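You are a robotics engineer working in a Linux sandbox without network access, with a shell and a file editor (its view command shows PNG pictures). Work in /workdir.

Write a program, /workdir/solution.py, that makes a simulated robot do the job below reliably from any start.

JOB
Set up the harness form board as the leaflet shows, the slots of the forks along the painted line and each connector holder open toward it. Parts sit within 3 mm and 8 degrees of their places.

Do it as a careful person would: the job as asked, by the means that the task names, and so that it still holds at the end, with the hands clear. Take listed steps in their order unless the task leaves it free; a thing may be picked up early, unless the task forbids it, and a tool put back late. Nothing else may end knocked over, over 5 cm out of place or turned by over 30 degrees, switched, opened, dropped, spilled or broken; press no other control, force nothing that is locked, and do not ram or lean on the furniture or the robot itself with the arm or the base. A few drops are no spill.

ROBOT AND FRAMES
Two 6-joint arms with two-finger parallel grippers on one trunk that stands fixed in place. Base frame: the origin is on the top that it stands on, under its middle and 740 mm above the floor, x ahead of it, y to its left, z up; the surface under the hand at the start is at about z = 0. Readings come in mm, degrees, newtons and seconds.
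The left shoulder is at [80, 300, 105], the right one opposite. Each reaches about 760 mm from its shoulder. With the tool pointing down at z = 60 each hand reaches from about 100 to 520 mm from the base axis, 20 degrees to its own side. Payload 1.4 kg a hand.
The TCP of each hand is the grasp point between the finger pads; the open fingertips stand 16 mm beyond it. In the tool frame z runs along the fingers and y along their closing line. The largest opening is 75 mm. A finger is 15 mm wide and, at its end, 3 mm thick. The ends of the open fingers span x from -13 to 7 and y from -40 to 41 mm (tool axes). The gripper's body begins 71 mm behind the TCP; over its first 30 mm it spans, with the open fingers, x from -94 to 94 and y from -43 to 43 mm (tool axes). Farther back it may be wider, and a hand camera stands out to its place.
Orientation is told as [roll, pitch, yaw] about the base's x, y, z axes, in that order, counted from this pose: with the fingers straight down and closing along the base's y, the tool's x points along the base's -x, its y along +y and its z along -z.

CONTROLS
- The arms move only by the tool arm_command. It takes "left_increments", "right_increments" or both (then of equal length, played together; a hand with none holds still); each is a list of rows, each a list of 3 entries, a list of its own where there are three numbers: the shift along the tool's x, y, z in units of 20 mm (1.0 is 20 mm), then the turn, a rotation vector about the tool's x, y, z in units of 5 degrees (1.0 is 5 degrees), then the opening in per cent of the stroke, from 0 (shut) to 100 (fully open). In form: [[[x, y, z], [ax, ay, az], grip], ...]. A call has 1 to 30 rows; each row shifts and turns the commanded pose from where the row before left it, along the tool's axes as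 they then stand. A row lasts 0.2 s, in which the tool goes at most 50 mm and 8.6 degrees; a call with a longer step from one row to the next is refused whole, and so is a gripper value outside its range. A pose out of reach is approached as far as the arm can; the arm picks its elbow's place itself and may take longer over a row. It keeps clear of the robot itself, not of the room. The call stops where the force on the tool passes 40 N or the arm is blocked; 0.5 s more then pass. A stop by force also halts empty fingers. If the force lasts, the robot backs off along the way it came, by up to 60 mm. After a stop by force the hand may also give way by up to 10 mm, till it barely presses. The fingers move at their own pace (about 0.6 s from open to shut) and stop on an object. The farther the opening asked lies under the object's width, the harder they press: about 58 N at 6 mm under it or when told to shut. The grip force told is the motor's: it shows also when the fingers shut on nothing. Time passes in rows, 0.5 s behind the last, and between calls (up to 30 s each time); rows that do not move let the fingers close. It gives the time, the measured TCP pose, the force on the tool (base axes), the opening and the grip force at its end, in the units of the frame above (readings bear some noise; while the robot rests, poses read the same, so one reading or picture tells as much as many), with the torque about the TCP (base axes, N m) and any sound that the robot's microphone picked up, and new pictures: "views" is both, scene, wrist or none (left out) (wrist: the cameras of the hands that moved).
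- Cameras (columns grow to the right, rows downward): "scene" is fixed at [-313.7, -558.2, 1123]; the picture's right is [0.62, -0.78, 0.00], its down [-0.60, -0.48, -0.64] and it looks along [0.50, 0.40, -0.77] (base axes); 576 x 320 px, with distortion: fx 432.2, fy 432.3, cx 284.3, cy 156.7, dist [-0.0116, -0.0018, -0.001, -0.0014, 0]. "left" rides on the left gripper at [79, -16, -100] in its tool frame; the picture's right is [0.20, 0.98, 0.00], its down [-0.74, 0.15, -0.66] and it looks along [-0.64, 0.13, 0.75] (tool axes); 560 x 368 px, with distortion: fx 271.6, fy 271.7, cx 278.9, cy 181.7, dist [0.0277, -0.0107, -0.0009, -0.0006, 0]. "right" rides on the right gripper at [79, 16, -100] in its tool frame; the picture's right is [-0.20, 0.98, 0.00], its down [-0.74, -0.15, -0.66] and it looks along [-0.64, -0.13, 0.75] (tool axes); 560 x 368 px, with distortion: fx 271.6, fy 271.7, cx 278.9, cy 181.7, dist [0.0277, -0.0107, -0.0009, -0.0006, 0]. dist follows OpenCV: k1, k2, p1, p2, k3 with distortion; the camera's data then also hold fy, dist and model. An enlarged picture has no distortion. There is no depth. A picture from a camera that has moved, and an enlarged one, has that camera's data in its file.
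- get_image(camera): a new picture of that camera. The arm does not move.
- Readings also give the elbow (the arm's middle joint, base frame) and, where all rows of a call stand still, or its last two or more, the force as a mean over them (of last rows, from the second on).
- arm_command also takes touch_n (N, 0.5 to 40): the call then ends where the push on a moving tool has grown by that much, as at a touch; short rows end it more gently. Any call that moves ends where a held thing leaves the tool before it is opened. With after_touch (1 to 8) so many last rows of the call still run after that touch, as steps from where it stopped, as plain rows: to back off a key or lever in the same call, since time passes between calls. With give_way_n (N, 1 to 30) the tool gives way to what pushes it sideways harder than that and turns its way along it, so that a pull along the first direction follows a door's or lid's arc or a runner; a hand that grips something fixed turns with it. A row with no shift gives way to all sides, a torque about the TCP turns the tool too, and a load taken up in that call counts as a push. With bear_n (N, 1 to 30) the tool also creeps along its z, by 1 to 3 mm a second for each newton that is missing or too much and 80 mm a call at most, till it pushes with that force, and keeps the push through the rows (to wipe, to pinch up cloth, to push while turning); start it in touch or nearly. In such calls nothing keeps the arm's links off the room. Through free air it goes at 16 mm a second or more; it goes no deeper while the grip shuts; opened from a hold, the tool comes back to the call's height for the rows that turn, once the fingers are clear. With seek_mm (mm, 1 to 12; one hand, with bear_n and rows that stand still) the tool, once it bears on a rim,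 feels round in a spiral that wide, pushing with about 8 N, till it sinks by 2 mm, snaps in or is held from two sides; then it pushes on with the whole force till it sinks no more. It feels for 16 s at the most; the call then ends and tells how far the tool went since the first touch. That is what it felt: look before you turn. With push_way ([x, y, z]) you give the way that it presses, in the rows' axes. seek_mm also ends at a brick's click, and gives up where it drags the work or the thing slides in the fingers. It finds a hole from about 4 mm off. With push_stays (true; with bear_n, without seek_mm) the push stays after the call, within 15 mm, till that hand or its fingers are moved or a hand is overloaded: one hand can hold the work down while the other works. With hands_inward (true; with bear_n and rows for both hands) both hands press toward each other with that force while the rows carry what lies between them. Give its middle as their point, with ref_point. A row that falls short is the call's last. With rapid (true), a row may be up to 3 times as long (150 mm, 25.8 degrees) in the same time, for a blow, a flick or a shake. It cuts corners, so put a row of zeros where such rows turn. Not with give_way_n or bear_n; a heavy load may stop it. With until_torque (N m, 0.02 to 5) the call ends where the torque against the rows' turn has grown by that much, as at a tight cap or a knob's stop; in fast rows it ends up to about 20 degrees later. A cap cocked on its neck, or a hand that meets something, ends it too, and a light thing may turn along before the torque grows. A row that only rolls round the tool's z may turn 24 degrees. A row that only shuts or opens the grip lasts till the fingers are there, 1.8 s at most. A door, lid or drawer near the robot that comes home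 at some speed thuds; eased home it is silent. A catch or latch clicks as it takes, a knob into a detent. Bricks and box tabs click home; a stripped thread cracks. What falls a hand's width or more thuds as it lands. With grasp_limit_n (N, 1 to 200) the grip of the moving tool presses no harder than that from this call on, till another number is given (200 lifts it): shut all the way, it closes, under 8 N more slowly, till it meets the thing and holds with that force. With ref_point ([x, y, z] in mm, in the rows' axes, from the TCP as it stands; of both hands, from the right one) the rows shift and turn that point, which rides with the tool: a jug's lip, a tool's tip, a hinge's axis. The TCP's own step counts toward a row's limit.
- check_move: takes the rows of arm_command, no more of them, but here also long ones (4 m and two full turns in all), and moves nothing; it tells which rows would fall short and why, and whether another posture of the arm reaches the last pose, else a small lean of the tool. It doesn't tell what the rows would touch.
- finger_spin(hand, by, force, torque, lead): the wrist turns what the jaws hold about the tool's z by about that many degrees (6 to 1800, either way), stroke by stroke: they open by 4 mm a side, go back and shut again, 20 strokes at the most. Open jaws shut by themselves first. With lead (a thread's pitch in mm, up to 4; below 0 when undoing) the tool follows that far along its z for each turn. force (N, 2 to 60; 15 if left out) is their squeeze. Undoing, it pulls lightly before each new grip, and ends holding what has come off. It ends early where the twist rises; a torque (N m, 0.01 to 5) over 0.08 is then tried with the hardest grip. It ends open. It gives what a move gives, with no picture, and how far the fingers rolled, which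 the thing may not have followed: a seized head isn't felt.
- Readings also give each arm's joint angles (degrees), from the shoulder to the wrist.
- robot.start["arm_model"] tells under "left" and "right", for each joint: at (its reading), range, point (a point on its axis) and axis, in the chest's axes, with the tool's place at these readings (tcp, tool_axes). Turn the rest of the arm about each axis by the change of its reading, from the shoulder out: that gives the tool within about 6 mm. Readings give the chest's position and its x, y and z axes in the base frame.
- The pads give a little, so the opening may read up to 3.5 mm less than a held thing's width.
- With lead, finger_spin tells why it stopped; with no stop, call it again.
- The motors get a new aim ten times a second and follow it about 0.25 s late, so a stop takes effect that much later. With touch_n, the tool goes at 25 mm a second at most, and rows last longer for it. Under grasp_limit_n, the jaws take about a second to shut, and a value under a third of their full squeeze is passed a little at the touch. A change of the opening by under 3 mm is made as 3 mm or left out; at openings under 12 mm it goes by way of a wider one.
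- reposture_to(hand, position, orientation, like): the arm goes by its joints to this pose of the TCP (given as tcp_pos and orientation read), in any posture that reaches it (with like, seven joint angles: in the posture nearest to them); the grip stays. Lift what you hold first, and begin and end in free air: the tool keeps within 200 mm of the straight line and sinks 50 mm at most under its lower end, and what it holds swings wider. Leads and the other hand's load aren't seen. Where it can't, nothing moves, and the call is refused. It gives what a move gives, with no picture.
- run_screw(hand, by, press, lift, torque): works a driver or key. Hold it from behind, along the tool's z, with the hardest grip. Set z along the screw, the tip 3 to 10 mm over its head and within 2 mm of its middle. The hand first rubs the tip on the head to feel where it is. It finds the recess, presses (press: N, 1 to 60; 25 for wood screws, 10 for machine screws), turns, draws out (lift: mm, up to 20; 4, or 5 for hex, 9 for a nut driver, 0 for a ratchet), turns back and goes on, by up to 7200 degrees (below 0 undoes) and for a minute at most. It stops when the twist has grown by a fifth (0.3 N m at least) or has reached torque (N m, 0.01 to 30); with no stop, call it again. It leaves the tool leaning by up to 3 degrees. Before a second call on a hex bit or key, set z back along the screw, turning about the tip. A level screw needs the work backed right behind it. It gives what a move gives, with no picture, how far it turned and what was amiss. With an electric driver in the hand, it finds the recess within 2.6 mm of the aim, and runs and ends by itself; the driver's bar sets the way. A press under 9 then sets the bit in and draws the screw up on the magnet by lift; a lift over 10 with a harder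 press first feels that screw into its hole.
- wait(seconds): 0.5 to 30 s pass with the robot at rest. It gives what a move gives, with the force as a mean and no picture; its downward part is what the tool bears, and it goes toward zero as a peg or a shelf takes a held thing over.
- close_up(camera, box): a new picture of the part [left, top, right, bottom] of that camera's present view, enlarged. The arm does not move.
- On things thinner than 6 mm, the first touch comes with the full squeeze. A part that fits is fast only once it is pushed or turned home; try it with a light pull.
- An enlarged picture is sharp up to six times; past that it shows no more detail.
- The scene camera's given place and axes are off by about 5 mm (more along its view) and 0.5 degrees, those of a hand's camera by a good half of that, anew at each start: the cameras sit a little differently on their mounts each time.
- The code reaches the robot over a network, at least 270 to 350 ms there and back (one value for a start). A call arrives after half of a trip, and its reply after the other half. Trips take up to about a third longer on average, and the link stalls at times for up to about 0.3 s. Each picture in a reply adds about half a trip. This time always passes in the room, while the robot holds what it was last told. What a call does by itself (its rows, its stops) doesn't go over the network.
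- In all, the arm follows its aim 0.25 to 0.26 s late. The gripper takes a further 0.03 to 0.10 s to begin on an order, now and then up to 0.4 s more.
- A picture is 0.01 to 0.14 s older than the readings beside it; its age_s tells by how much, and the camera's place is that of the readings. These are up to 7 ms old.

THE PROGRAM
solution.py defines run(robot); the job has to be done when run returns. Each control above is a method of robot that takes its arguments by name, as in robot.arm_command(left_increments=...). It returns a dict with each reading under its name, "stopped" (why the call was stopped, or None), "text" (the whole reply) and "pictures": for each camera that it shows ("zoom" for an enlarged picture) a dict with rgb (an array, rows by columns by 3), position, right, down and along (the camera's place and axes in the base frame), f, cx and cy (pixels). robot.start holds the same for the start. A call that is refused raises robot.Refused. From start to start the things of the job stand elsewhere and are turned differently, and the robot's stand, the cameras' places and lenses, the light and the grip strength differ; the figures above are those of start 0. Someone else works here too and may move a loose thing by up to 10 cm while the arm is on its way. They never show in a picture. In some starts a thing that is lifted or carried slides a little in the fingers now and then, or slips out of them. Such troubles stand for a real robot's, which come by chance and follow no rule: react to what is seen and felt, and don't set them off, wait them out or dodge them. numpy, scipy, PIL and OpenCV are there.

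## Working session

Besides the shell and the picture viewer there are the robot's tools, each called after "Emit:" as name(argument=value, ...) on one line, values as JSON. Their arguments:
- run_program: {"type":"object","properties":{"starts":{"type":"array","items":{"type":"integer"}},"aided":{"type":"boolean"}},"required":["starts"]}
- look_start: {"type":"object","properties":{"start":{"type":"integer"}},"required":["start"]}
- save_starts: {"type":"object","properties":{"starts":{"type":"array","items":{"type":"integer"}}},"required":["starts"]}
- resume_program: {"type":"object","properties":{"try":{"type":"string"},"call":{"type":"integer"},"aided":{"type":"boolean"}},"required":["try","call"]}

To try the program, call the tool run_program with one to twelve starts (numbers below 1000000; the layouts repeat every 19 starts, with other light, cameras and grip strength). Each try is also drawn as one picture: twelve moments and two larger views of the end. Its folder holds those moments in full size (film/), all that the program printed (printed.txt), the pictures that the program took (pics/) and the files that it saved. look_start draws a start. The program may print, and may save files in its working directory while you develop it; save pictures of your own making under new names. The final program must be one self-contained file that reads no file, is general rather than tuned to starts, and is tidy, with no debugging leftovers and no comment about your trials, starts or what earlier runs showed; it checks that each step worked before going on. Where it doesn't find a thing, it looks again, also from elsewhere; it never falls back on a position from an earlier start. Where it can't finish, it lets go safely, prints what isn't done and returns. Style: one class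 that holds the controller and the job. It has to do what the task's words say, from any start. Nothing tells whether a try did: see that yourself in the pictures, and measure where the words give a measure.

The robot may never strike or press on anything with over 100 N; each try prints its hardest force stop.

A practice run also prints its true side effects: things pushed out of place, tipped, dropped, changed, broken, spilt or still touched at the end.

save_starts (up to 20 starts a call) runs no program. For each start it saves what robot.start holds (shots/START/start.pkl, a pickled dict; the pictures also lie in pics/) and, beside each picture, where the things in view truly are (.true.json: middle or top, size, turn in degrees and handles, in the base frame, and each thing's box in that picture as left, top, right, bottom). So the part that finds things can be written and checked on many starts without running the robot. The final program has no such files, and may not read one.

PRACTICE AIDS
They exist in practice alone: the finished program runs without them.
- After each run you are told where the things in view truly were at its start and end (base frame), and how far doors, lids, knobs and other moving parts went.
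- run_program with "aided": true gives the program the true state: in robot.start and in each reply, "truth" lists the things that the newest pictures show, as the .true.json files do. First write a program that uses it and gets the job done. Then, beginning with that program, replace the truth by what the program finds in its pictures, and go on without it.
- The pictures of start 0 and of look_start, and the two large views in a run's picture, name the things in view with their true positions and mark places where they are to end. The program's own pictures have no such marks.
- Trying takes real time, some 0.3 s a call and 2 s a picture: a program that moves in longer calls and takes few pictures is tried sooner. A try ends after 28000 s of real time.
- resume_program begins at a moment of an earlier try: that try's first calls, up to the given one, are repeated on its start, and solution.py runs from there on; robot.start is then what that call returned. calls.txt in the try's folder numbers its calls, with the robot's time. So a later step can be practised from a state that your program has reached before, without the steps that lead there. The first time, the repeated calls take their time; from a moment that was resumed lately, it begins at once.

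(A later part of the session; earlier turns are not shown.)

View /workdir/runs/002_start1/pics/000_scene.png

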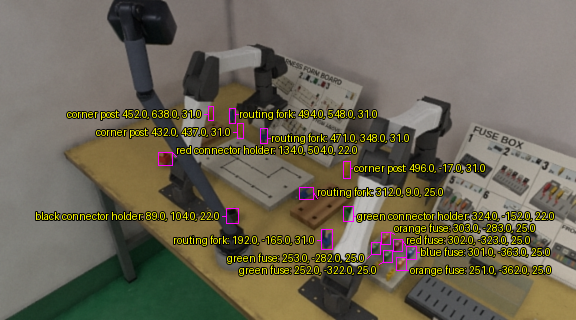

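```bash
cd /workdir; mkdir -p tmp; python3 -c "
import pickle, numpy as np, cv2
ims=[]
for s in range(19):
    d=pickle.load(open(f'shots/{s}/start.pkl','rb'))
    im=d['pictures']['scene']['rgb'].copy()
    im=cv2.resize(im,None,fx=1.6,fy=1.6,interpolation=cv2.INTER_CUBIC)
    cv2.putText(im,str(s),(5,25),0,1,(255,255,0),2)
    ims.append(im)
    p=d['pictures']['scene']
    print(s,p['position'],p['along'],p['f'],d['left_tcp_pos'],d['right_tcp_pos'],d['chest position'],d['pictures']['left']['f'])
ims.append(ims[0]*0)
for k in range(0,20,4):
    m=np.vstack([np.hstack(ims[k:k+2]),np.hstack(ims[k+2:k+4])])
    cv2.imwrite(f'tmp/sc{k//4}.png',m[:,:,::-1])
"
python3 -c "
import json
for s in range(19):
    t=json.load(open(f'/workdir/shots/{s}/pics/000_scene.true.json'))['things']
    print('---',s)
    for a in t:
        if 'fuse' in a['name']: continue
        print('  ',a['name'],a['centre'],a['size'],a['yaw'],a['tilt'],a['foot_top_z'],'box' in a, [k for k in a if k not in ('name','centre','size','yaw','tilt','foot_top_z','box')])
"
```

```text
0 [-313.7 -558.2 1123. ] [ 0.5004  0.3998 -0.7679] 432.2 [397.3, 297.2, 132.4] [398.8, -297.9, 130.9] [-0.1, 0.1, 105.1] 271.6
1 [-511.1 -658.5  887.7] [ 0.6074  0.5566 -0.5668] 432.2 [396.1, 297.2, 132.5] [398.8, -297.0, 131.1] [-0.0, -0.0, 105.0] 271.6
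2 [ -587.4 -1142.4  1174.1] [ 0.4706  0.6489 -0.5978] 432.2 [398.3, 297.4, 131.9] [398.0, -297.6, 130.7] [-0.1, -0.1, 104.9] 271.6
3 [-296.2 -419.2 1281.2] [ 0.3989  0.5186 -0.7562] 432.2 [398.1, 297.0, 131.9] [399.0, -297.5, 130.9] [-0.1, -0.1, 105.0] 271.6
4 [ -554.5 -1430.1   667.1] [ 0.5397  0.783  -0.3092] 432.2 [398.0, 297.2, 131.8] [397.5, -297.1, 131.2] [-0.0, 0.1, 104.8] 271.6
5 [-591.  -891.7  414. ] [ 0.5962  0.7789 -0.1944] 432.2 [396.9, 297.5, 133.4] [397.8, -297.6, 131.9] [0.2, -0.0, 105.0] 271.6
6 [-188.   254.2 1425.3] [ 0.3389 -0.1094 -0.9344] 404.9 [397.5, 297.0, 132.6] [397.6, -297.5, 130.8] [0.0, -0.0, 105.1] 271.6
7 [ -439.3 -1843.   1438.4] [ 0.342   0.7374 -0.5824] 432.2 [396.4, 297.3, 132.1] [397.0, -297.3, 131.4] [0.0, -0.1, 105.2] 271.6
8 [-161.4 -713.9 1098.8] [ 0.2782  0.5874 -0.7599] 432.2 [397.3, 297.7, 132.1] [398.5, -297.0, 131.0] [0.1, -0.2, 104.9] 271.6
9 [-208.1  482.9  896.2] [ 0.5194 -0.4185 -0.745 ] 381.1 [400.1, 297.3, 108.8] [398.6, -297.4, 131.1] [-0.3, 0.1, 104.7] 271.6
10 [ -507.1 -1298.3   768. ] [ 0.4096  0.8512 -0.3281] 432.2 [399.3, 297.3, 131.9] [398.0, -297.5, 131.0] [-0.1, -0.1, 105.0] 271.6
11 [  66.7  196.6 1140.6] [ 0.152  -0.0191 -0.9882] 300.0 [399.3, 297.2, 121.5] [397.9, -297.8, 131.0] [0.2, 0.0, 105.0] 271.6
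12 [-221.1   95.1 1343.1] [ 0.333  -0.1008 -0.9375] 432.2 [398.1, 296.9, 134.2] [397.0, -298.5, 131.3] [-0.1, -0.0, 105.0] 271.6
13 [ 106.9 -177.9 1109. ] [ 0.1743  0.1325 -0.9757] 315.1 [396.4, 297.5, 131.4] [398.5, -297.2, 130.9] [-0.2, 0.1, 105.0] 271.6
14 [-508.8 -478.2 1034.4] [ 0.579   0.4253 -0.6956] 432.2 [397.2, 297.5, 133.0] [399.2, -297.3, 131.0] [0.1, -0.2, 105.0] 271.6
15 [ -64.1  -49.1 1135.8] [ 0.2975  0.2767 -0.9137] 289.3 [397.2, 296.8, 131.3] [399.2, -297.3, 130.8] [0.1, 0.0, 105.0] 271.6
16 [-106.9   16.1 1076.3] [ 0.3303  0.1291 -0.935 ] 406.2 [396.5, 297.4, 132.2] [398.5, -297.6, 131.0] [0.0, 0.3, 104.9] 271.6
17 [-87.9 -19.4 632.3] [ 0.561  -0.1507 -0.814 ] 264.1 [396.3, 297.0, 132.0] [398.6, -297.4, 130.9] [-0.1, 0.0, 105.1] 271.6
18 [-591.5 -927.2 1299.6] [ 0.4962  0.5453 -0.6757] 432.2 [399.0, 296.9, 126.8] [399.3, -297.3, 130.8] [-0.1, 0.0, 105.2] 271.6
--- 0
   routing fork [324.0, 457.0, 31.0] [16.0, 26.0, 61.0] -38.0 0 [0.0, 61.0] True []
   routing fork [575.0, 318.0, 31.0] [16.0, 26.0, 61.0] 122.0 0 [0.0, 61.0] True []
   routing fork [362.0, -346.0, 31.0] [16.0, 26.0, 61.0] 161.0 0 [0.0, 61.0] True []
   routing fork [182.0, -157.0, 31.0] [16.0, 26.0, 61.0] 178.0 0 [0.0, 61.0] True []
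   corner post [486.0, 377.0, 31.0] [22.0, 22.0, 61.0] 143.0 0 [0.0, 61.0] True []
   corner post [294.0, 254.0, 31.0] [22.0, 22.0, 61.0] -144.0 0 [0.0, 61.0] True []
   corner post [553.0, -262.0, 31.0] [22.0, 22.0, 61.0] -25.0 0 [0.0, 61.0] False []
   red connector holder [454.0, 234.0, 22.0] [32.0, 30.0, 43.0] -72.0 0 [0.0, 43.0] True []
   green connector holder [111.0, 30.0, 22.0] [32.0, 30.0, 43.0] -19.0 0 [0.0, 43.0] True []
   black connector holder [451.0, -361.0, 22.0] [32.0, 30.0, 43.0] -101.0 0 [0.0, 43.0] True []
   peg block [349.0, 338.0, 11.0] [96.0, 190.0, 22.0] -91.0 0 [0.0, 22.0] True []
   peg block [335.0, -252.0, 11.0] [96.0, 190.0, 22.0] -91.0 0 [0.0, 22.0] True []
--- 1
   routing fork [471.0, 348.0, 31.0] [16.0, 26.0, 61.0] -135.0 0 [0.0, 61.0] True []
   routing fork [494.0, 548.0, 31.0] [16.0, 26.0, 61.0] 115.0 0 [0.0, 61.0] True []
   routing fork [192.0, -165.0, 31.0] [16.0, 26.0, 61.0] 177.0 0 [0.0, 61.0] True []
   routing fork [312.0, 9.0, 25.0] [16.0, 26.0, 61.0] 179.0 42 [-6.0, 57.0] True []
   corner post [432.0, 437.0, 31.0] [22.0, 22.0, 61.0] 12.0 0 [0.0, 61.0] True []
   corner post [452.0, 638.0, 31.0] [22.0, 22.0, 61.0] 3.0 0 [0.0, 61.0] True []
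   corner post [496.0, -17.0, 31.0] [22.0, 22.0, 61.0] 112.0 0 [0.0, 61.0] True []
   red connector holder [134.0, 504.0, 22.0] [32.0, 30.0, 43.0] 104.0 0 [0.0, 43.0] True []
   green connector holder [324.0, -152.0, 22.0] [32.0, 30.0, 43.0] -112.0 0 [0.0, 43.0] True []
   black connector holder [89.0, 104.0, 22.0] [32.0, 30.0, 43.0] 155.0 0 [0.0, 43.0] True []
--- 2
   routing fork [259.0, 253.0, 31.0] [16.0, 26.0, 61.0] 146.0 0 [0.0, 61.0] True []
   routing fork [515.0, 378.0, 31.0] [16.0, 26.0, 61.0] -132.0 0 [0.0, 61.0] True []
   routing fork [112.0, -153.0, 31.0] [16.0, 26.0, 61.0] 178.0 0 [0.0, 61.0] True []
   routing fork [247.0, -356.0, 31.0] [16.0, 26.0, 61.0] -97.0 0 [0.0, 61.0] True []
   corner post [479.0, 143.0, 11.0] [22.0, 22.0, 61.0] 95.0 91 [-5.0, 26.0] True []
   corner post [467.0, 364.0, 31.0] [22.0, 22.0, 61.0] -26.0 0 [0.0, 61.0] True []
   corner post [152.0, -88.0, 31.0] [22.0, 22.0, 61.0] 69.0 0 [0.0, 61.0] True []
   red connector holder [160.0, 284.0, 22.0] [32.0, 30.0, 43.0] 7.0 0 [0.0, 43.0] True []
   green connector holder [187.0, -155.0, 16.0] [32.0, 30.0, 43.0] 155.0 90 [0.0, 32.0] True []
   black connector holder [494.0, -90.0, 22.0] [32.0, 30.0, 43.0] 167.0 0 [0.0, 43.0] True []
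   peg block [372.0, -255.0, 11.0] [96.0, 190.0, 22.0] -84.0 0 [0.0, 22.0] True []
   peg block [309.0, 332.0, 11.0] [96.0, 190.0, 22.0] -84.0 0 [0.0, 22.0] True []
--- 3
   routing fork [380.0, 656.0, 31.0] [16.0, 26.0, 61.0] -180.0 0 [0.0, 61.0] True []
   routing fork [160.0, 666.0, 31.0] [16.0, 26.0, 61.0] 123.0 0 [0.0, 61.0] True []
   routing fork [540.0, 60.0, 8.0] [16.0, 26.0, 61.0] 171.0 90 [0.0, 16.0] True []
   routing fork [215.0, 77.0, 31.0] [16.0, 26.0, 61.0] 82.0 0 [0.0, 61.0] True []
   corner post [471.0, 837.0, 31.0] [22.0, 22.0, 61.0] -105.0 0 [0.0, 61.0] True []
   corner post [202.0, 232.0, 31.0] [22.0, 22.0, 61.0] 66.0 0 [0.0, 61.0] True []
   red connector holder [68.0, 629.0, 22.0] [32.0, 30.0, 43.0] 141.0 0 [0.0, 43.0] True []
   green connector holder [460.0, 323.0, 22.0] [32.0, 30.0, 43.0] -83.0 0 [0.0, 43.0] True []
   black connector holder [149.0, 253.0, 22.0] [32.0, 30.0, 43.0] -176.0 0 [0.0, 43.0] True []
   peg block [393.0, 117.0, 11.0] [96.0, 190.0, 22.0] -112.0 0 [0.0, 22.0] True []
--- 4
   routing fork [478.0, 256.0, 8.0] [16.0, 26.0, 61.0] -179.0 90 [0.0, 16.0] False []
   routing fork [85.0, -20.0, 31.0] [16.0, 26.0, 61.0] 55.0 0 [0.0, 61.0] True []
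   routing fork [339.0, -461.0, 31.0] [16.0, 26.0, 61.0] -166.0 0 [0.0, 61.0] True []
   routing fork [418.0, -462.0, 31.0] [16.0, 26.0, 61.0] -15.0 0 [0.0, 61.0] True []
   corner post [449.0, 295.0, 31.0] [22.0, 22.0, 61.0] -144.0 0 [0.0, 61.0] False []
   corner post [194.0, 220.0, 31.0] [22.0, 22.0, 61.0] 171.0 0 [0.0, 61.0] True []
   corner post [519.0, -280.0, 31.0] [22.0, 22.0, 61.0] 95.0 0 [0.0, 61.0] True []
   red connector holder [283.0, 174.0, 15.0] [32.0, 30.0, 43.0] 166.0 90 [0.0, 30.0] True []
   green connector holder [375.0, -269.0, 15.0] [32.0, 30.0, 43.0] -50.0 90 [0.0, 30.0] True []
   black connector holder [184.0, -241.0, 22.0] [32.0, 30.0, 43.0] 73.0 0 [0.0, 43.0] True []
   peg block [353.0, -351.0, 11.0] [96.0, 190.0, 22.0] -87.0 0 [0.0, 22.0] True []
   peg block [318.0, 271.0, 11.0] [96.0, 190.0, 22.0] -85.0 0 [0.0, 22.0] True []
   form board leaflet [573.0, -13.0, 133.0] [420.0, 193.0, 265.0] -82.0 0 [0.0, 265.0] True []
--- 5
   routing fork [128.0, 712.0, 31.0] [16.0, 26.0, 61.0] 128.0 0 [0.0, 61.0] True []
   routing fork [85.0, 549.0, 31.0] [16.0, 26.0, 61.0] -104.0 0 [0.0, 61.0] True []
   routing fork [125.0, 36.0, 31.0] [16.0, 26.0, 61.0] -97.0 0 [0.0, 61.0] True []
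   routing fork [145.0, 283.0, 31.0] [16.0, 26.0, 61.0] -169.0 0 [0.0, 61.0] True []
   corner post [167.0, 417.0, 11.0] [22.0, 22.0, 61.0] 102.0 91 [-3.0, 24.0] True []
   corner post [510.0, 649.0, 31.0] [22.0, 22.0, 61.0] 87.0 0 [0.0, 61.0] True []
   corner post [180.0, 232.0, 31.0] [22.0, 22.0, 61.0] -97.0 0 [0.0, 61.0] True []
   green connector holder [394.0, 128.0, 22.0] [32.0, 30.0, 43.0] -54.0 0 [0.0, 43.0] True []
   black connector holder [221.0, -71.0, 22.0] [32.0, 30.0, 43.0] 14.0 0 [0.0, 43.0] True []
   form board leaflet [563.0, 376.0, 133.0] [420.0, 193.0, 265.0] -85.0 0 [0.0, 265.0] True []
--- 6
   routing fork [133.0, 227.0, 31.0] [16.0, 26.0, 61.0] -68.0 0 [0.0, 61.0] True []
   routing fork [444.0, 437.0, 8.0] [16.0, 26.0, 61.0] 94.0 90 [0.0, 16.0] True []
   routing fork [553.0, -279.0, 31.0] [16.0, 26.0, 61.0] -102.0 0 [0.0, 61.0] True []
   routing fork [510.0, -162.0, 8.0] [16.0, 26.0, 61.0] -12.0 90 [0.0, 16.0] True []
   corner post [260.0, 248.0, 31.0] [22.0, 22.0, 61.0] 90.0 0 [0.0, 61.0] True []
   corner post [524.0, 296.0, 31.0] [22.0, 22.0, 61.0] -38.0 0 [0.0, 61.0] False []
   corner post [490.0, -206.0, 31.0] [22.0, 22.0, 61.0] 100.0 0 [0.0, 61.0] True []
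   red connector holder [229.0, 421.0, 22.0] [32.0, 30.0, 43.0] -136.0 0 [0.0, 43.0] True []
   green connector holder [190.0, 78.0, 22.0] [32.0, 30.0, 43.0] -13.0 0 [0.0, 43.0] True []
   black connector holder [351.0, -224.0, 19.0] [32.0, 30.0, 43.0] 17.0 43 [-11.0, 49.0] True []
   peg block [386.0, 315.0, 11.0] [96.0, 190.0, 22.0] -91.0 0 [0.0, 22.0] True []
   peg block [363.0, -293.0, 11.0] [96.0, 190.0, 22.0] -90.0 0 [0.0, 22.0] True []
--- 7
   routing fork [549.0, 170.0, 31.0] [16.0, 26.0, 61.0] 93.0 0 [0.0, 61.0] False []
   routing fork [475.0, -34.0, 31.0] [16.0, 26.0, 61.0] 19.0 0 [0.0, 61.0] True []
   routing fork [252.0, -584.0, 31.0] [16.0, 26.0, 61.0] 130.0 0 [0.0, 61.0] True []
   routing fork [456.0, -174.0, 13.0] [16.0, 26.0, 61.0] 69.0 90 [0.0, 26.0] True []
   corner post [478.0, 43.0, 31.0] [22.0, 22.0, 61.0] 148.0 0 [0.0, 61.0] True []
   corner post [516.0, -180.0, 11.0] [22.0, 22.0, 61.0] 90.0 91 [-3.0, 24.0] False []
   corner post [442.0, -303.0, 31.0] [22.0, 22.0, 61.0] -157.0 0 [0.0, 61.0] True []
   red connector holder [83.0, 114.0, 22.0] [32.0, 30.0, 43.0] -179.0 0 [0.0, 43.0] True []
   green connector holder [564.0, -421.0, 22.0] [32.0, 30.0, 43.0] 6.0 0 [0.0, 43.0] True []
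   black connector holder [468.0, -500.0, 22.0] [32.0, 30.0, 43.0] 65.0 0 [0.0, 43.0] True []
   peg block [343.0, -432.0, 11.0] [96.0, 190.0, 22.0] -88.0 0 [0.0, 22.0] True []
   peg block [326.0, 157.0, 11.0] [96.0, 190.0, 22.0] -88.0 0 [0.0, 22.0] True []
   form board leaflet [645.0, -107.0, 133.0] [420.0, 193.0, 265.0] -88.0 0 [0.0, 265.0] True []
--- 8
   routing fork [346.0, 185.0, 31.0] [16.0, 26.0, 61.0] 96.0 0 [0.0, 61.0] True []
   routing fork [475.0, 135.0, 31.0] [16.0, 26.0, 61.0] 38.0 0 [0.0, 61.0] True []
   routing fork [85.0, 16.0, 8.0] [16.0, 26.0, 61.0] 43.0 90 [0.0, 16.0] True []
   routing fork [453.0, -252.0, 31.0] [16.0, 26.0, 61.0] -69.0 0 [0.0, 61.0] True []
   corner post [106.0, 137.0, 31.0] [22.0, 22.0, 61.0] -139.0 0 [0.0, 61.0] True []
   corner post [488.0, 307.0, 31.0] [22.0, 22.0, 61.0] -4.0 0 [0.0, 61.0] True []
   corner post [229.0, -253.0, 31.0] [22.0, 22.0, 61.0] -107.0 0 [0.0, 61.0] True []
   red connector holder [172.0, 40.0, 15.0] [32.0, 30.0, 43.0] -73.0 90 [0.0, 30.0] True []
   green connector holder [143.0, -163.0, 22.0] [32.0, 30.0, 43.0] 118.0 0 [0.0, 43.0] True []
   black connector holder [443.0, -91.0, 22.0] [32.0, 30.0, 43.0] 125.0 0 [0.0, 43.0] False []
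   peg block [350.0, 272.0, 11.0] [96.0, 190.0, 22.0] -93.0 0 [0.0, 22.0] True []
   peg block [321.0, -317.0, 11.0] [96.0, 190.0, 22.0] -93.0 0 [0.0, 22.0] True []
   form board leaflet [621.0, 37.0, 133.0] [420.0, 193.0, 265.0] -89.0 0 [0.0, 265.0] True []
--- 9
   routing fork [476.0, 218.0, 31.0] [16.0, 26.0, 61.0] 60.0 0 [0.0, 61.0] False []
   routing fork [546.0, 255.0, 31.0] [16.0, 26.0, 61.0] -158.0 0 [0.0, 61.0] False []
   routing fork [491.0, -256.0, 31.0] [16.0, 26.0, 61.0] 148.0 0 [0.0, 61.0] True []
   routing fork [479.0, -179.0, 8.0] [16.0, 26.0, 61.0] -1.0 90 [0.0, 16.0] True []
   corner post [122.0, 144.0, 31.0] [22.0, 22.0, 61.0] 103.0 0 [0.0, 61.0] True []
   corner post [478.0, 347.0, 31.0] [22.0, 22.0, 61.0] -43.0 0 [0.0, 61.0] True []
   corner post [445.0, -9.0, 31.0] [22.0, 22.0, 61.0] 115.0 0 [0.0, 61.0] True []
   red connector holder [206.0, 300.0, 22.0] [32.0, 30.0, 43.0] 12.0 0 [0.0, 43.0] True []
   green connector holder [143.0, -241.0, 22.0] [32.0, 30.0, 43.0] -62.0 0 [0.0, 43.0] True []
   black connector holder [457.0, -309.0, 22.0] [32.0, 30.0, 43.0] 118.0 0 [0.0, 43.0] True []
   peg block [369.0, 260.0, 11.0] [96.0, 190.0, 22.0] -95.0 0 [0.0, 22.0] True []
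   peg block [313.0, -327.0, 11.0] [96.0, 190.0, 22.0] -95.0 0 [0.0, 22.0] True []
   form board leaflet [613.0, -3.0, 133.0] [420.0, 193.0, 265.0] -92.0 0 [0.0, 265.0] True []
--- 10
   routing fork [242.0, 786.0, 31.0] [16.0, 26.0, 61.0] -88.0 0 [0.0, 61.0] True []
   routing fork [237.0, 731.0, 31.0] [16.0, 26.0, 61.0] 124.0 0 [0.0, 61.0] True []
   routing fork [179.0, 11.0, 31.0] [16.0, 26.0, 61.0] -175.0 0 [0.0, 61.0] True []
   corner post [88.0, 646.0, 31.0] [22.0, 22.0, 61.0] 34.0 0 [0.0, 61.0] True []
   corner post [419.0, 353.0, 31.0] [22.0, 22.0, 61.0] -56.0 0 [0.0, 61.0] True []
   green connector holder [453.0, -18.0, 22.0] [32.0, 30.0, 43.0] -169.0 0 [0.0, 43.0] True []
--- 11
   routing fork [492.0, 338.0, 31.0] [16.0, 26.0, 61.0] 140.0 0 [0.0, 61.0] False []
   routing fork [147.0, 566.0, 31.0] [16.0, 26.0, 61.0] 106.0 0 [0.0, 61.0] True []
   routing fork [494.0, 126.0, 31.0] [16.0, 26.0, 61.0] -30.0 0 [0.0, 61.0] True []
   routing fork [491.0, 23.0, 31.0] [16.0, 26.0, 61.0] 168.0 0 [0.0, 61.0] True []
   corner post [128.0, 475.0, 31.0] [22.0, 22.0, 61.0] 2.0 0 [0.0, 61.0] True []
   corner post [515.0, 439.0, 31.0] [22.0, 22.0, 61.0] 38.0 0 [0.0, 61.0] True []
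   corner post [541.0, -17.0, 31.0] [22.0, 22.0, 61.0] -90.0 0 [0.0, 61.0] True []
   red connector holder [313.0, 648.0, 22.0] [32.0, 30.0, 43.0] -8.0 0 [0.0, 43.0] True []
   green connector holder [218.0, -102.0, 22.0] [32.0, 30.0, 43.0] -128.0 0 [0.0, 43.0] True []
   black connector holder [226.0, 265.0, 22.0] [32.0, 30.0, 43.0] -70.0 0 [0.0, 43.0] True []
--- 12
   routing fork [166.0, 191.0, 31.0] [16.0, 26.0, 61.0] -127.0 0 [0.0, 61.0] True []
   routing fork [156.0, -72.0, 31.0] [16.0, 26.0, 61.0] 39.0 0 [0.0, 61.0] True []
   routing fork [461.0, -268.0, 13.0] [16.0, 26.0, 61.0] -41.0 90 [0.0, 26.0] True []
   routing fork [379.0, -488.0, 31.0] [16.0, 26.0, 61.0] -100.0 0 [0.0, 61.0] False []
   corner post [437.0, 282.0, 31.0] [22.0, 22.0, 61.0] -169.0 0 [0.0, 61.0] True []
   corner post [485.0, 253.0, 31.0] [22.0, 22.0, 61.0] -26.0 0 [0.0, 61.0] True []
   corner post [320.0, -301.0, 31.0] [22.0, 22.0, 61.0] -176.0 0 [0.0, 61.0] True []
   red connector holder [195.0, 103.0, 22.0] [32.0, 30.0, 43.0] 87.0 0 [0.0, 43.0] True []
   green connector holder [476.0, -211.0, 16.0] [32.0, 30.0, 43.0] 119.0 53 [-9.0, 41.0] True []
   black connector holder [206.0, -425.0, 22.0] [32.0, 30.0, 43.0] -141.0 0 [0.0, 43.0] True []
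   peg block [417.0, -386.0, 11.0] [96.0, 190.0, 22.0] -81.0 0 [0.0, 22.0] True []
   peg block [331.0, 200.0, 11.0] [96.0, 190.0, 22.0] -87.0 0 [0.0, 22.0] True []
   form board leaflet [623.0, -12.0, 133.0] [420.0, 193.0, 265.0] -89.0 0 [0.0, 265.0] True []
--- 13
   routing fork [465.0, 246.0, 31.0] [16.0, 26.0, 61.0] 39.0 0 [0.0, 61.0] True []
   routing fork [490.0, 141.0, 31.0] [16.0, 26.0, 61.0] -132.0 0 [0.0, 61.0] True []
   routing fork [193.0, -189.0, 31.0] [16.0, 26.0, 61.0] 46.0 0 [0.0, 61.0] True []
   routing fork [482.0, 29.0, 31.0] [16.0, 26.0, 61.0] -101.0 0 [0.0, 61.0] True []
   corner post [169.0, 108.0, 11.0] [22.0, 22.0, 61.0] 98.0 91 [-3.0, 24.0] True []
   corner post [471.0, 376.0, 31.0] [22.0, 22.0, 61.0] -54.0 0 [0.0, 61.0] False []
   corner post [528.0, -183.0, 31.0] [22.0, 22.0, 61.0] -74.0 0 [0.0, 61.0] True []
   red connector holder [301.0, 449.0, 22.0] [32.0, 30.0, 43.0] -109.0 0 [0.0, 43.0] True []
   green connector holder [426.0, -417.0, 22.0] [32.0, 30.0, 43.0] 32.0 0 [0.0, 43.0] True []
   black connector holder [337.0, -218.0, 16.0] [32.0, 30.0, 43.0] 104.0 50 [-10.0, 43.0] True []
   peg block [391.0, -297.0, 11.0] [96.0, 190.0, 22.0] -84.0 0 [0.0, 22.0] True []
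   peg block [335.0, 291.0, 11.0] [96.0, 190.0, 22.0] -84.0 0 [0.0, 22.0] True []
--- 14
   routing fork [247.0, 337.0, 13.0] [16.0, 26.0, 61.0] -4.0 90 [0.0, 26.0] True []
   routing fork [125.0, 149.0, 31.0] [16.0, 26.0, 61.0] -131.0 0 [0.0, 61.0] True []
   routing fork [125.0, 0.0, 31.0] [16.0, 26.0, 61.0] 50.0 0 [0.0, 61.0] True []
   routing fork [334.0, -294.0, 31.0] [16.0, 26.0, 61.0] 91.0 0 [0.0, 61.0] True []
   corner post [174.0, 112.0, 31.0] [22.0, 22.0, 61.0] -57.0 0 [0.0, 61.0] True []
   corner post [126.0, -143.0, 31.0] [22.0, 22.0, 61.0] -102.0 0 [0.0, 61.0] True []
   red connector holder [416.0, 311.0, 16.0] [32.0, 30.0, 43.0] -58.0 50 [-10.0, 43.0] True []
   green connector holder [297.0, -109.0, 17.0] [32.0, 30.0, 43.0] -45.0 48 [-10.0, 45.0] True []
   black connector holder [435.0, -159.0, 22.0] [32.0, 30.0, 43.0] -166.0 0 [0.0, 43.0] True []
   peg block [359.0, 397.0, 11.0] [96.0, 190.0, 22.0] -96.0 0 [0.0, 22.0] True []
   peg block [297.0, -190.0, 11.0] [96.0, 190.0, 22.0] -96.0 0 [0.0, 22.0] True []
--- 15
   routing fork [570.0, 592.0, 31.0] [16.0, 26.0, 61.0] -92.0 0 [0.0, 61.0] True []
   routing fork [176.0, 548.0, 31.0] [16.0, 26.0, 61.0] 4.0 0 [0.0, 61.0] True []
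   routing fork [192.0, -51.0, 31.0] [16.0, 26.0, 61.0] -102.0 0 [0.0, 61.0] True []
   routing fork [479.0, 131.0, 31.0] [16.0, 26.0, 61.0] -17.0 0 [0.0, 61.0] True []
   corner post [100.0, 501.0, 31.0] [22.0, 22.0, 61.0] 112.0 0 [0.0, 61.0] True []
   corner post [505.0, 683.0, 31.0] [22.0, 22.0, 61.0] -135.0 0 [0.0, 61.0] True []
   corner post [313.0, -91.0, 31.0] [22.0, 22.0, 61.0] 36.0 0 [0.0, 61.0] True []
   red connector holder [502.0, 294.0, 22.0] [32.0, 30.0, 43.0] 73.0 0 [0.0, 43.0] True []
   green connector holder [218.0, 77.0, 15.0] [32.0, 30.0, 43.0] -123.0 90 [0.0, 30.0] True []
   black connector holder [177.0, 234.0, 15.0] [32.0, 30.0, 43.0] 74.0 90 [0.0, 30.0] True []
--- 16
   routing fork [166.0, 426.0, 31.0] [16.0, 26.0, 61.0] 62.0 0 [0.0, 61.0] True []
   routing fork [389.0, 324.0, 31.0] [16.0, 26.0, 61.0] 74.0 0 [0.0, 61.0] True []
   routing fork [389.0, -323.0, 31.0] [16.0, 26.0, 61.0] 13.0 0 [0.0, 61.0] True []
   routing fork [208.0, -125.0, 31.0] [16.0, 26.0, 61.0] -66.0 0 [0.0, 61.0] True []
   corner post [169.0, 222.0, 11.0] [22.0, 22.0, 61.0] 109.0 91 [-5.0, 26.0] True []
   corner post [456.0, 315.0, 31.0] [22.0, 22.0, 61.0] 57.0 0 [0.0, 61.0] True []
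   corner post [224.0, -70.0, 31.0] [22.0, 22.0, 61.0] -16.0 0 [0.0, 61.0] True []
   red connector holder [463.0, 368.0, 22.0] [32.0, 30.0, 43.0] 112.0 0 [0.0, 43.0] True []
   green connector holder [580.0, -226.0, 22.0] [32.0, 30.0, 43.0] -31.0 0 [0.0, 43.0] True []
   black connector holder [452.0, -98.0, 22.0] [32.0, 30.0, 43.0] 103.0 0 [0.0, 43.0] True []
   peg block [374.0, -190.0, 11.0] [96.0, 190.0, 22.0] -85.0 0 [0.0, 22.0] True []
   peg block [320.0, 397.0, 11.0] [96.0, 190.0, 22.0] -85.0 0 [0.0, 22.0] True []
--- 17
   routing fork [381.0, 259.0, 31.0] [16.0, 26.0, 61.0] -76.0 0 [0.0, 61.0] True []
   routing fork [431.0, -11.0, 31.0] [16.0, 26.0, 61.0] 54.0 0 [0.0, 61.0] True []
   routing fork [402.0, -351.0, 31.0] [16.0, 26.0, 61.0] -21.0 0 [0.0, 61.0] True []
   corner post [322.0, 257.0, 31.0] [22.0, 22.0, 61.0] 78.0 0 [0.0, 61.0] True []
   corner post [310.0, 91.0, 19.0] [22.0, 22.0, 61.0] -173.0 60 [-6.0, 44.0] True []
   corner post [463.0, -301.0, 31.0] [22.0, 22.0, 61.0] 47.0 0 [0.0, 61.0] True []
   red connector holder [118.0, 106.0, 22.0] [32.0, 30.0, 43.0] -21.0 0 [0.0, 43.0] True []
   green connector holder [475.0, -180.0, 16.0] [32.0, 30.0, 43.0] -6.0 90 [0.0, 32.0] True []
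   black connector holder [257.0, -371.0, 15.0] [32.0, 30.0, 43.0] 48.0 90 [0.0, 30.0] True []
   peg block [373.0, -426.0, 11.0] [96.0, 190.0, 22.0] -83.0 0 [0.0, 22.0] True []
   peg block [304.0, 160.0, 11.0] [96.0, 190.0, 22.0] -83.0 0 [0.0, 22.0] True []
   form board leaflet [613.0, -115.0, 133.0] [420.0, 193.0, 265.0] -92.0 0 [0.0, 265.0] True []
--- 18
   routing fork [438.0, 127.0, 31.0] [16.0, 26.0, 61.0] -158.0 0 [0.0, 61.0] True []
   routing fork [430.0, 246.0, 31.0] [16.0, 26.0, 61.0] -118.0 0 [0.0, 61.0] True []
   routing fork [76.0, -139.0, 31.0] [16.0, 26.0, 61.0] 170.0 0 [0.0, 61.0] True []
   corner post [424.0, 418.0, 31.0] [22.0, 22.0, 61.0] 5.0 0 [0.0, 61.0] True []
   corner post [155.0, 218.0, 31.0] [22.0, 22.0, 61.0] -70.0 0 [0.0, 61.0] True []
   corner post [459.0, -198.0, 31.0] [22.0, 22.0, 61.0] 50.0 0 [0.0, 61.0] True []
   red connector holder [364.0, 479.0, 22.0] [32.0, 30.0, 43.0] -17.0 0 [0.0, 43.0] True []
   green connector holder [252.0, -305.0, 16.0] [32.0, 30.0, 43.0] 96.0 90 [0.0, 32.0] True []
   black connector holder [421.0, -103.0, 22.0] [32.0, 30.0, 43.0] -114.0 0 [0.0, 43.0] False []
   peg block [322.0, -208.0, 11.0] [96.0, 190.0, 22.0] -87.0 0 [0.0, 22.0] True []
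   peg block [287.0, 381.0, 11.0] [96.0, 190.0, 22.0] -87.0 0 [0.0, 22.0] True []
   form board leaflet [586.0, 151.0, 133.0] [420.0, 193.0, 265.0] -92.0 0 [0.0, 265.0] True []
```

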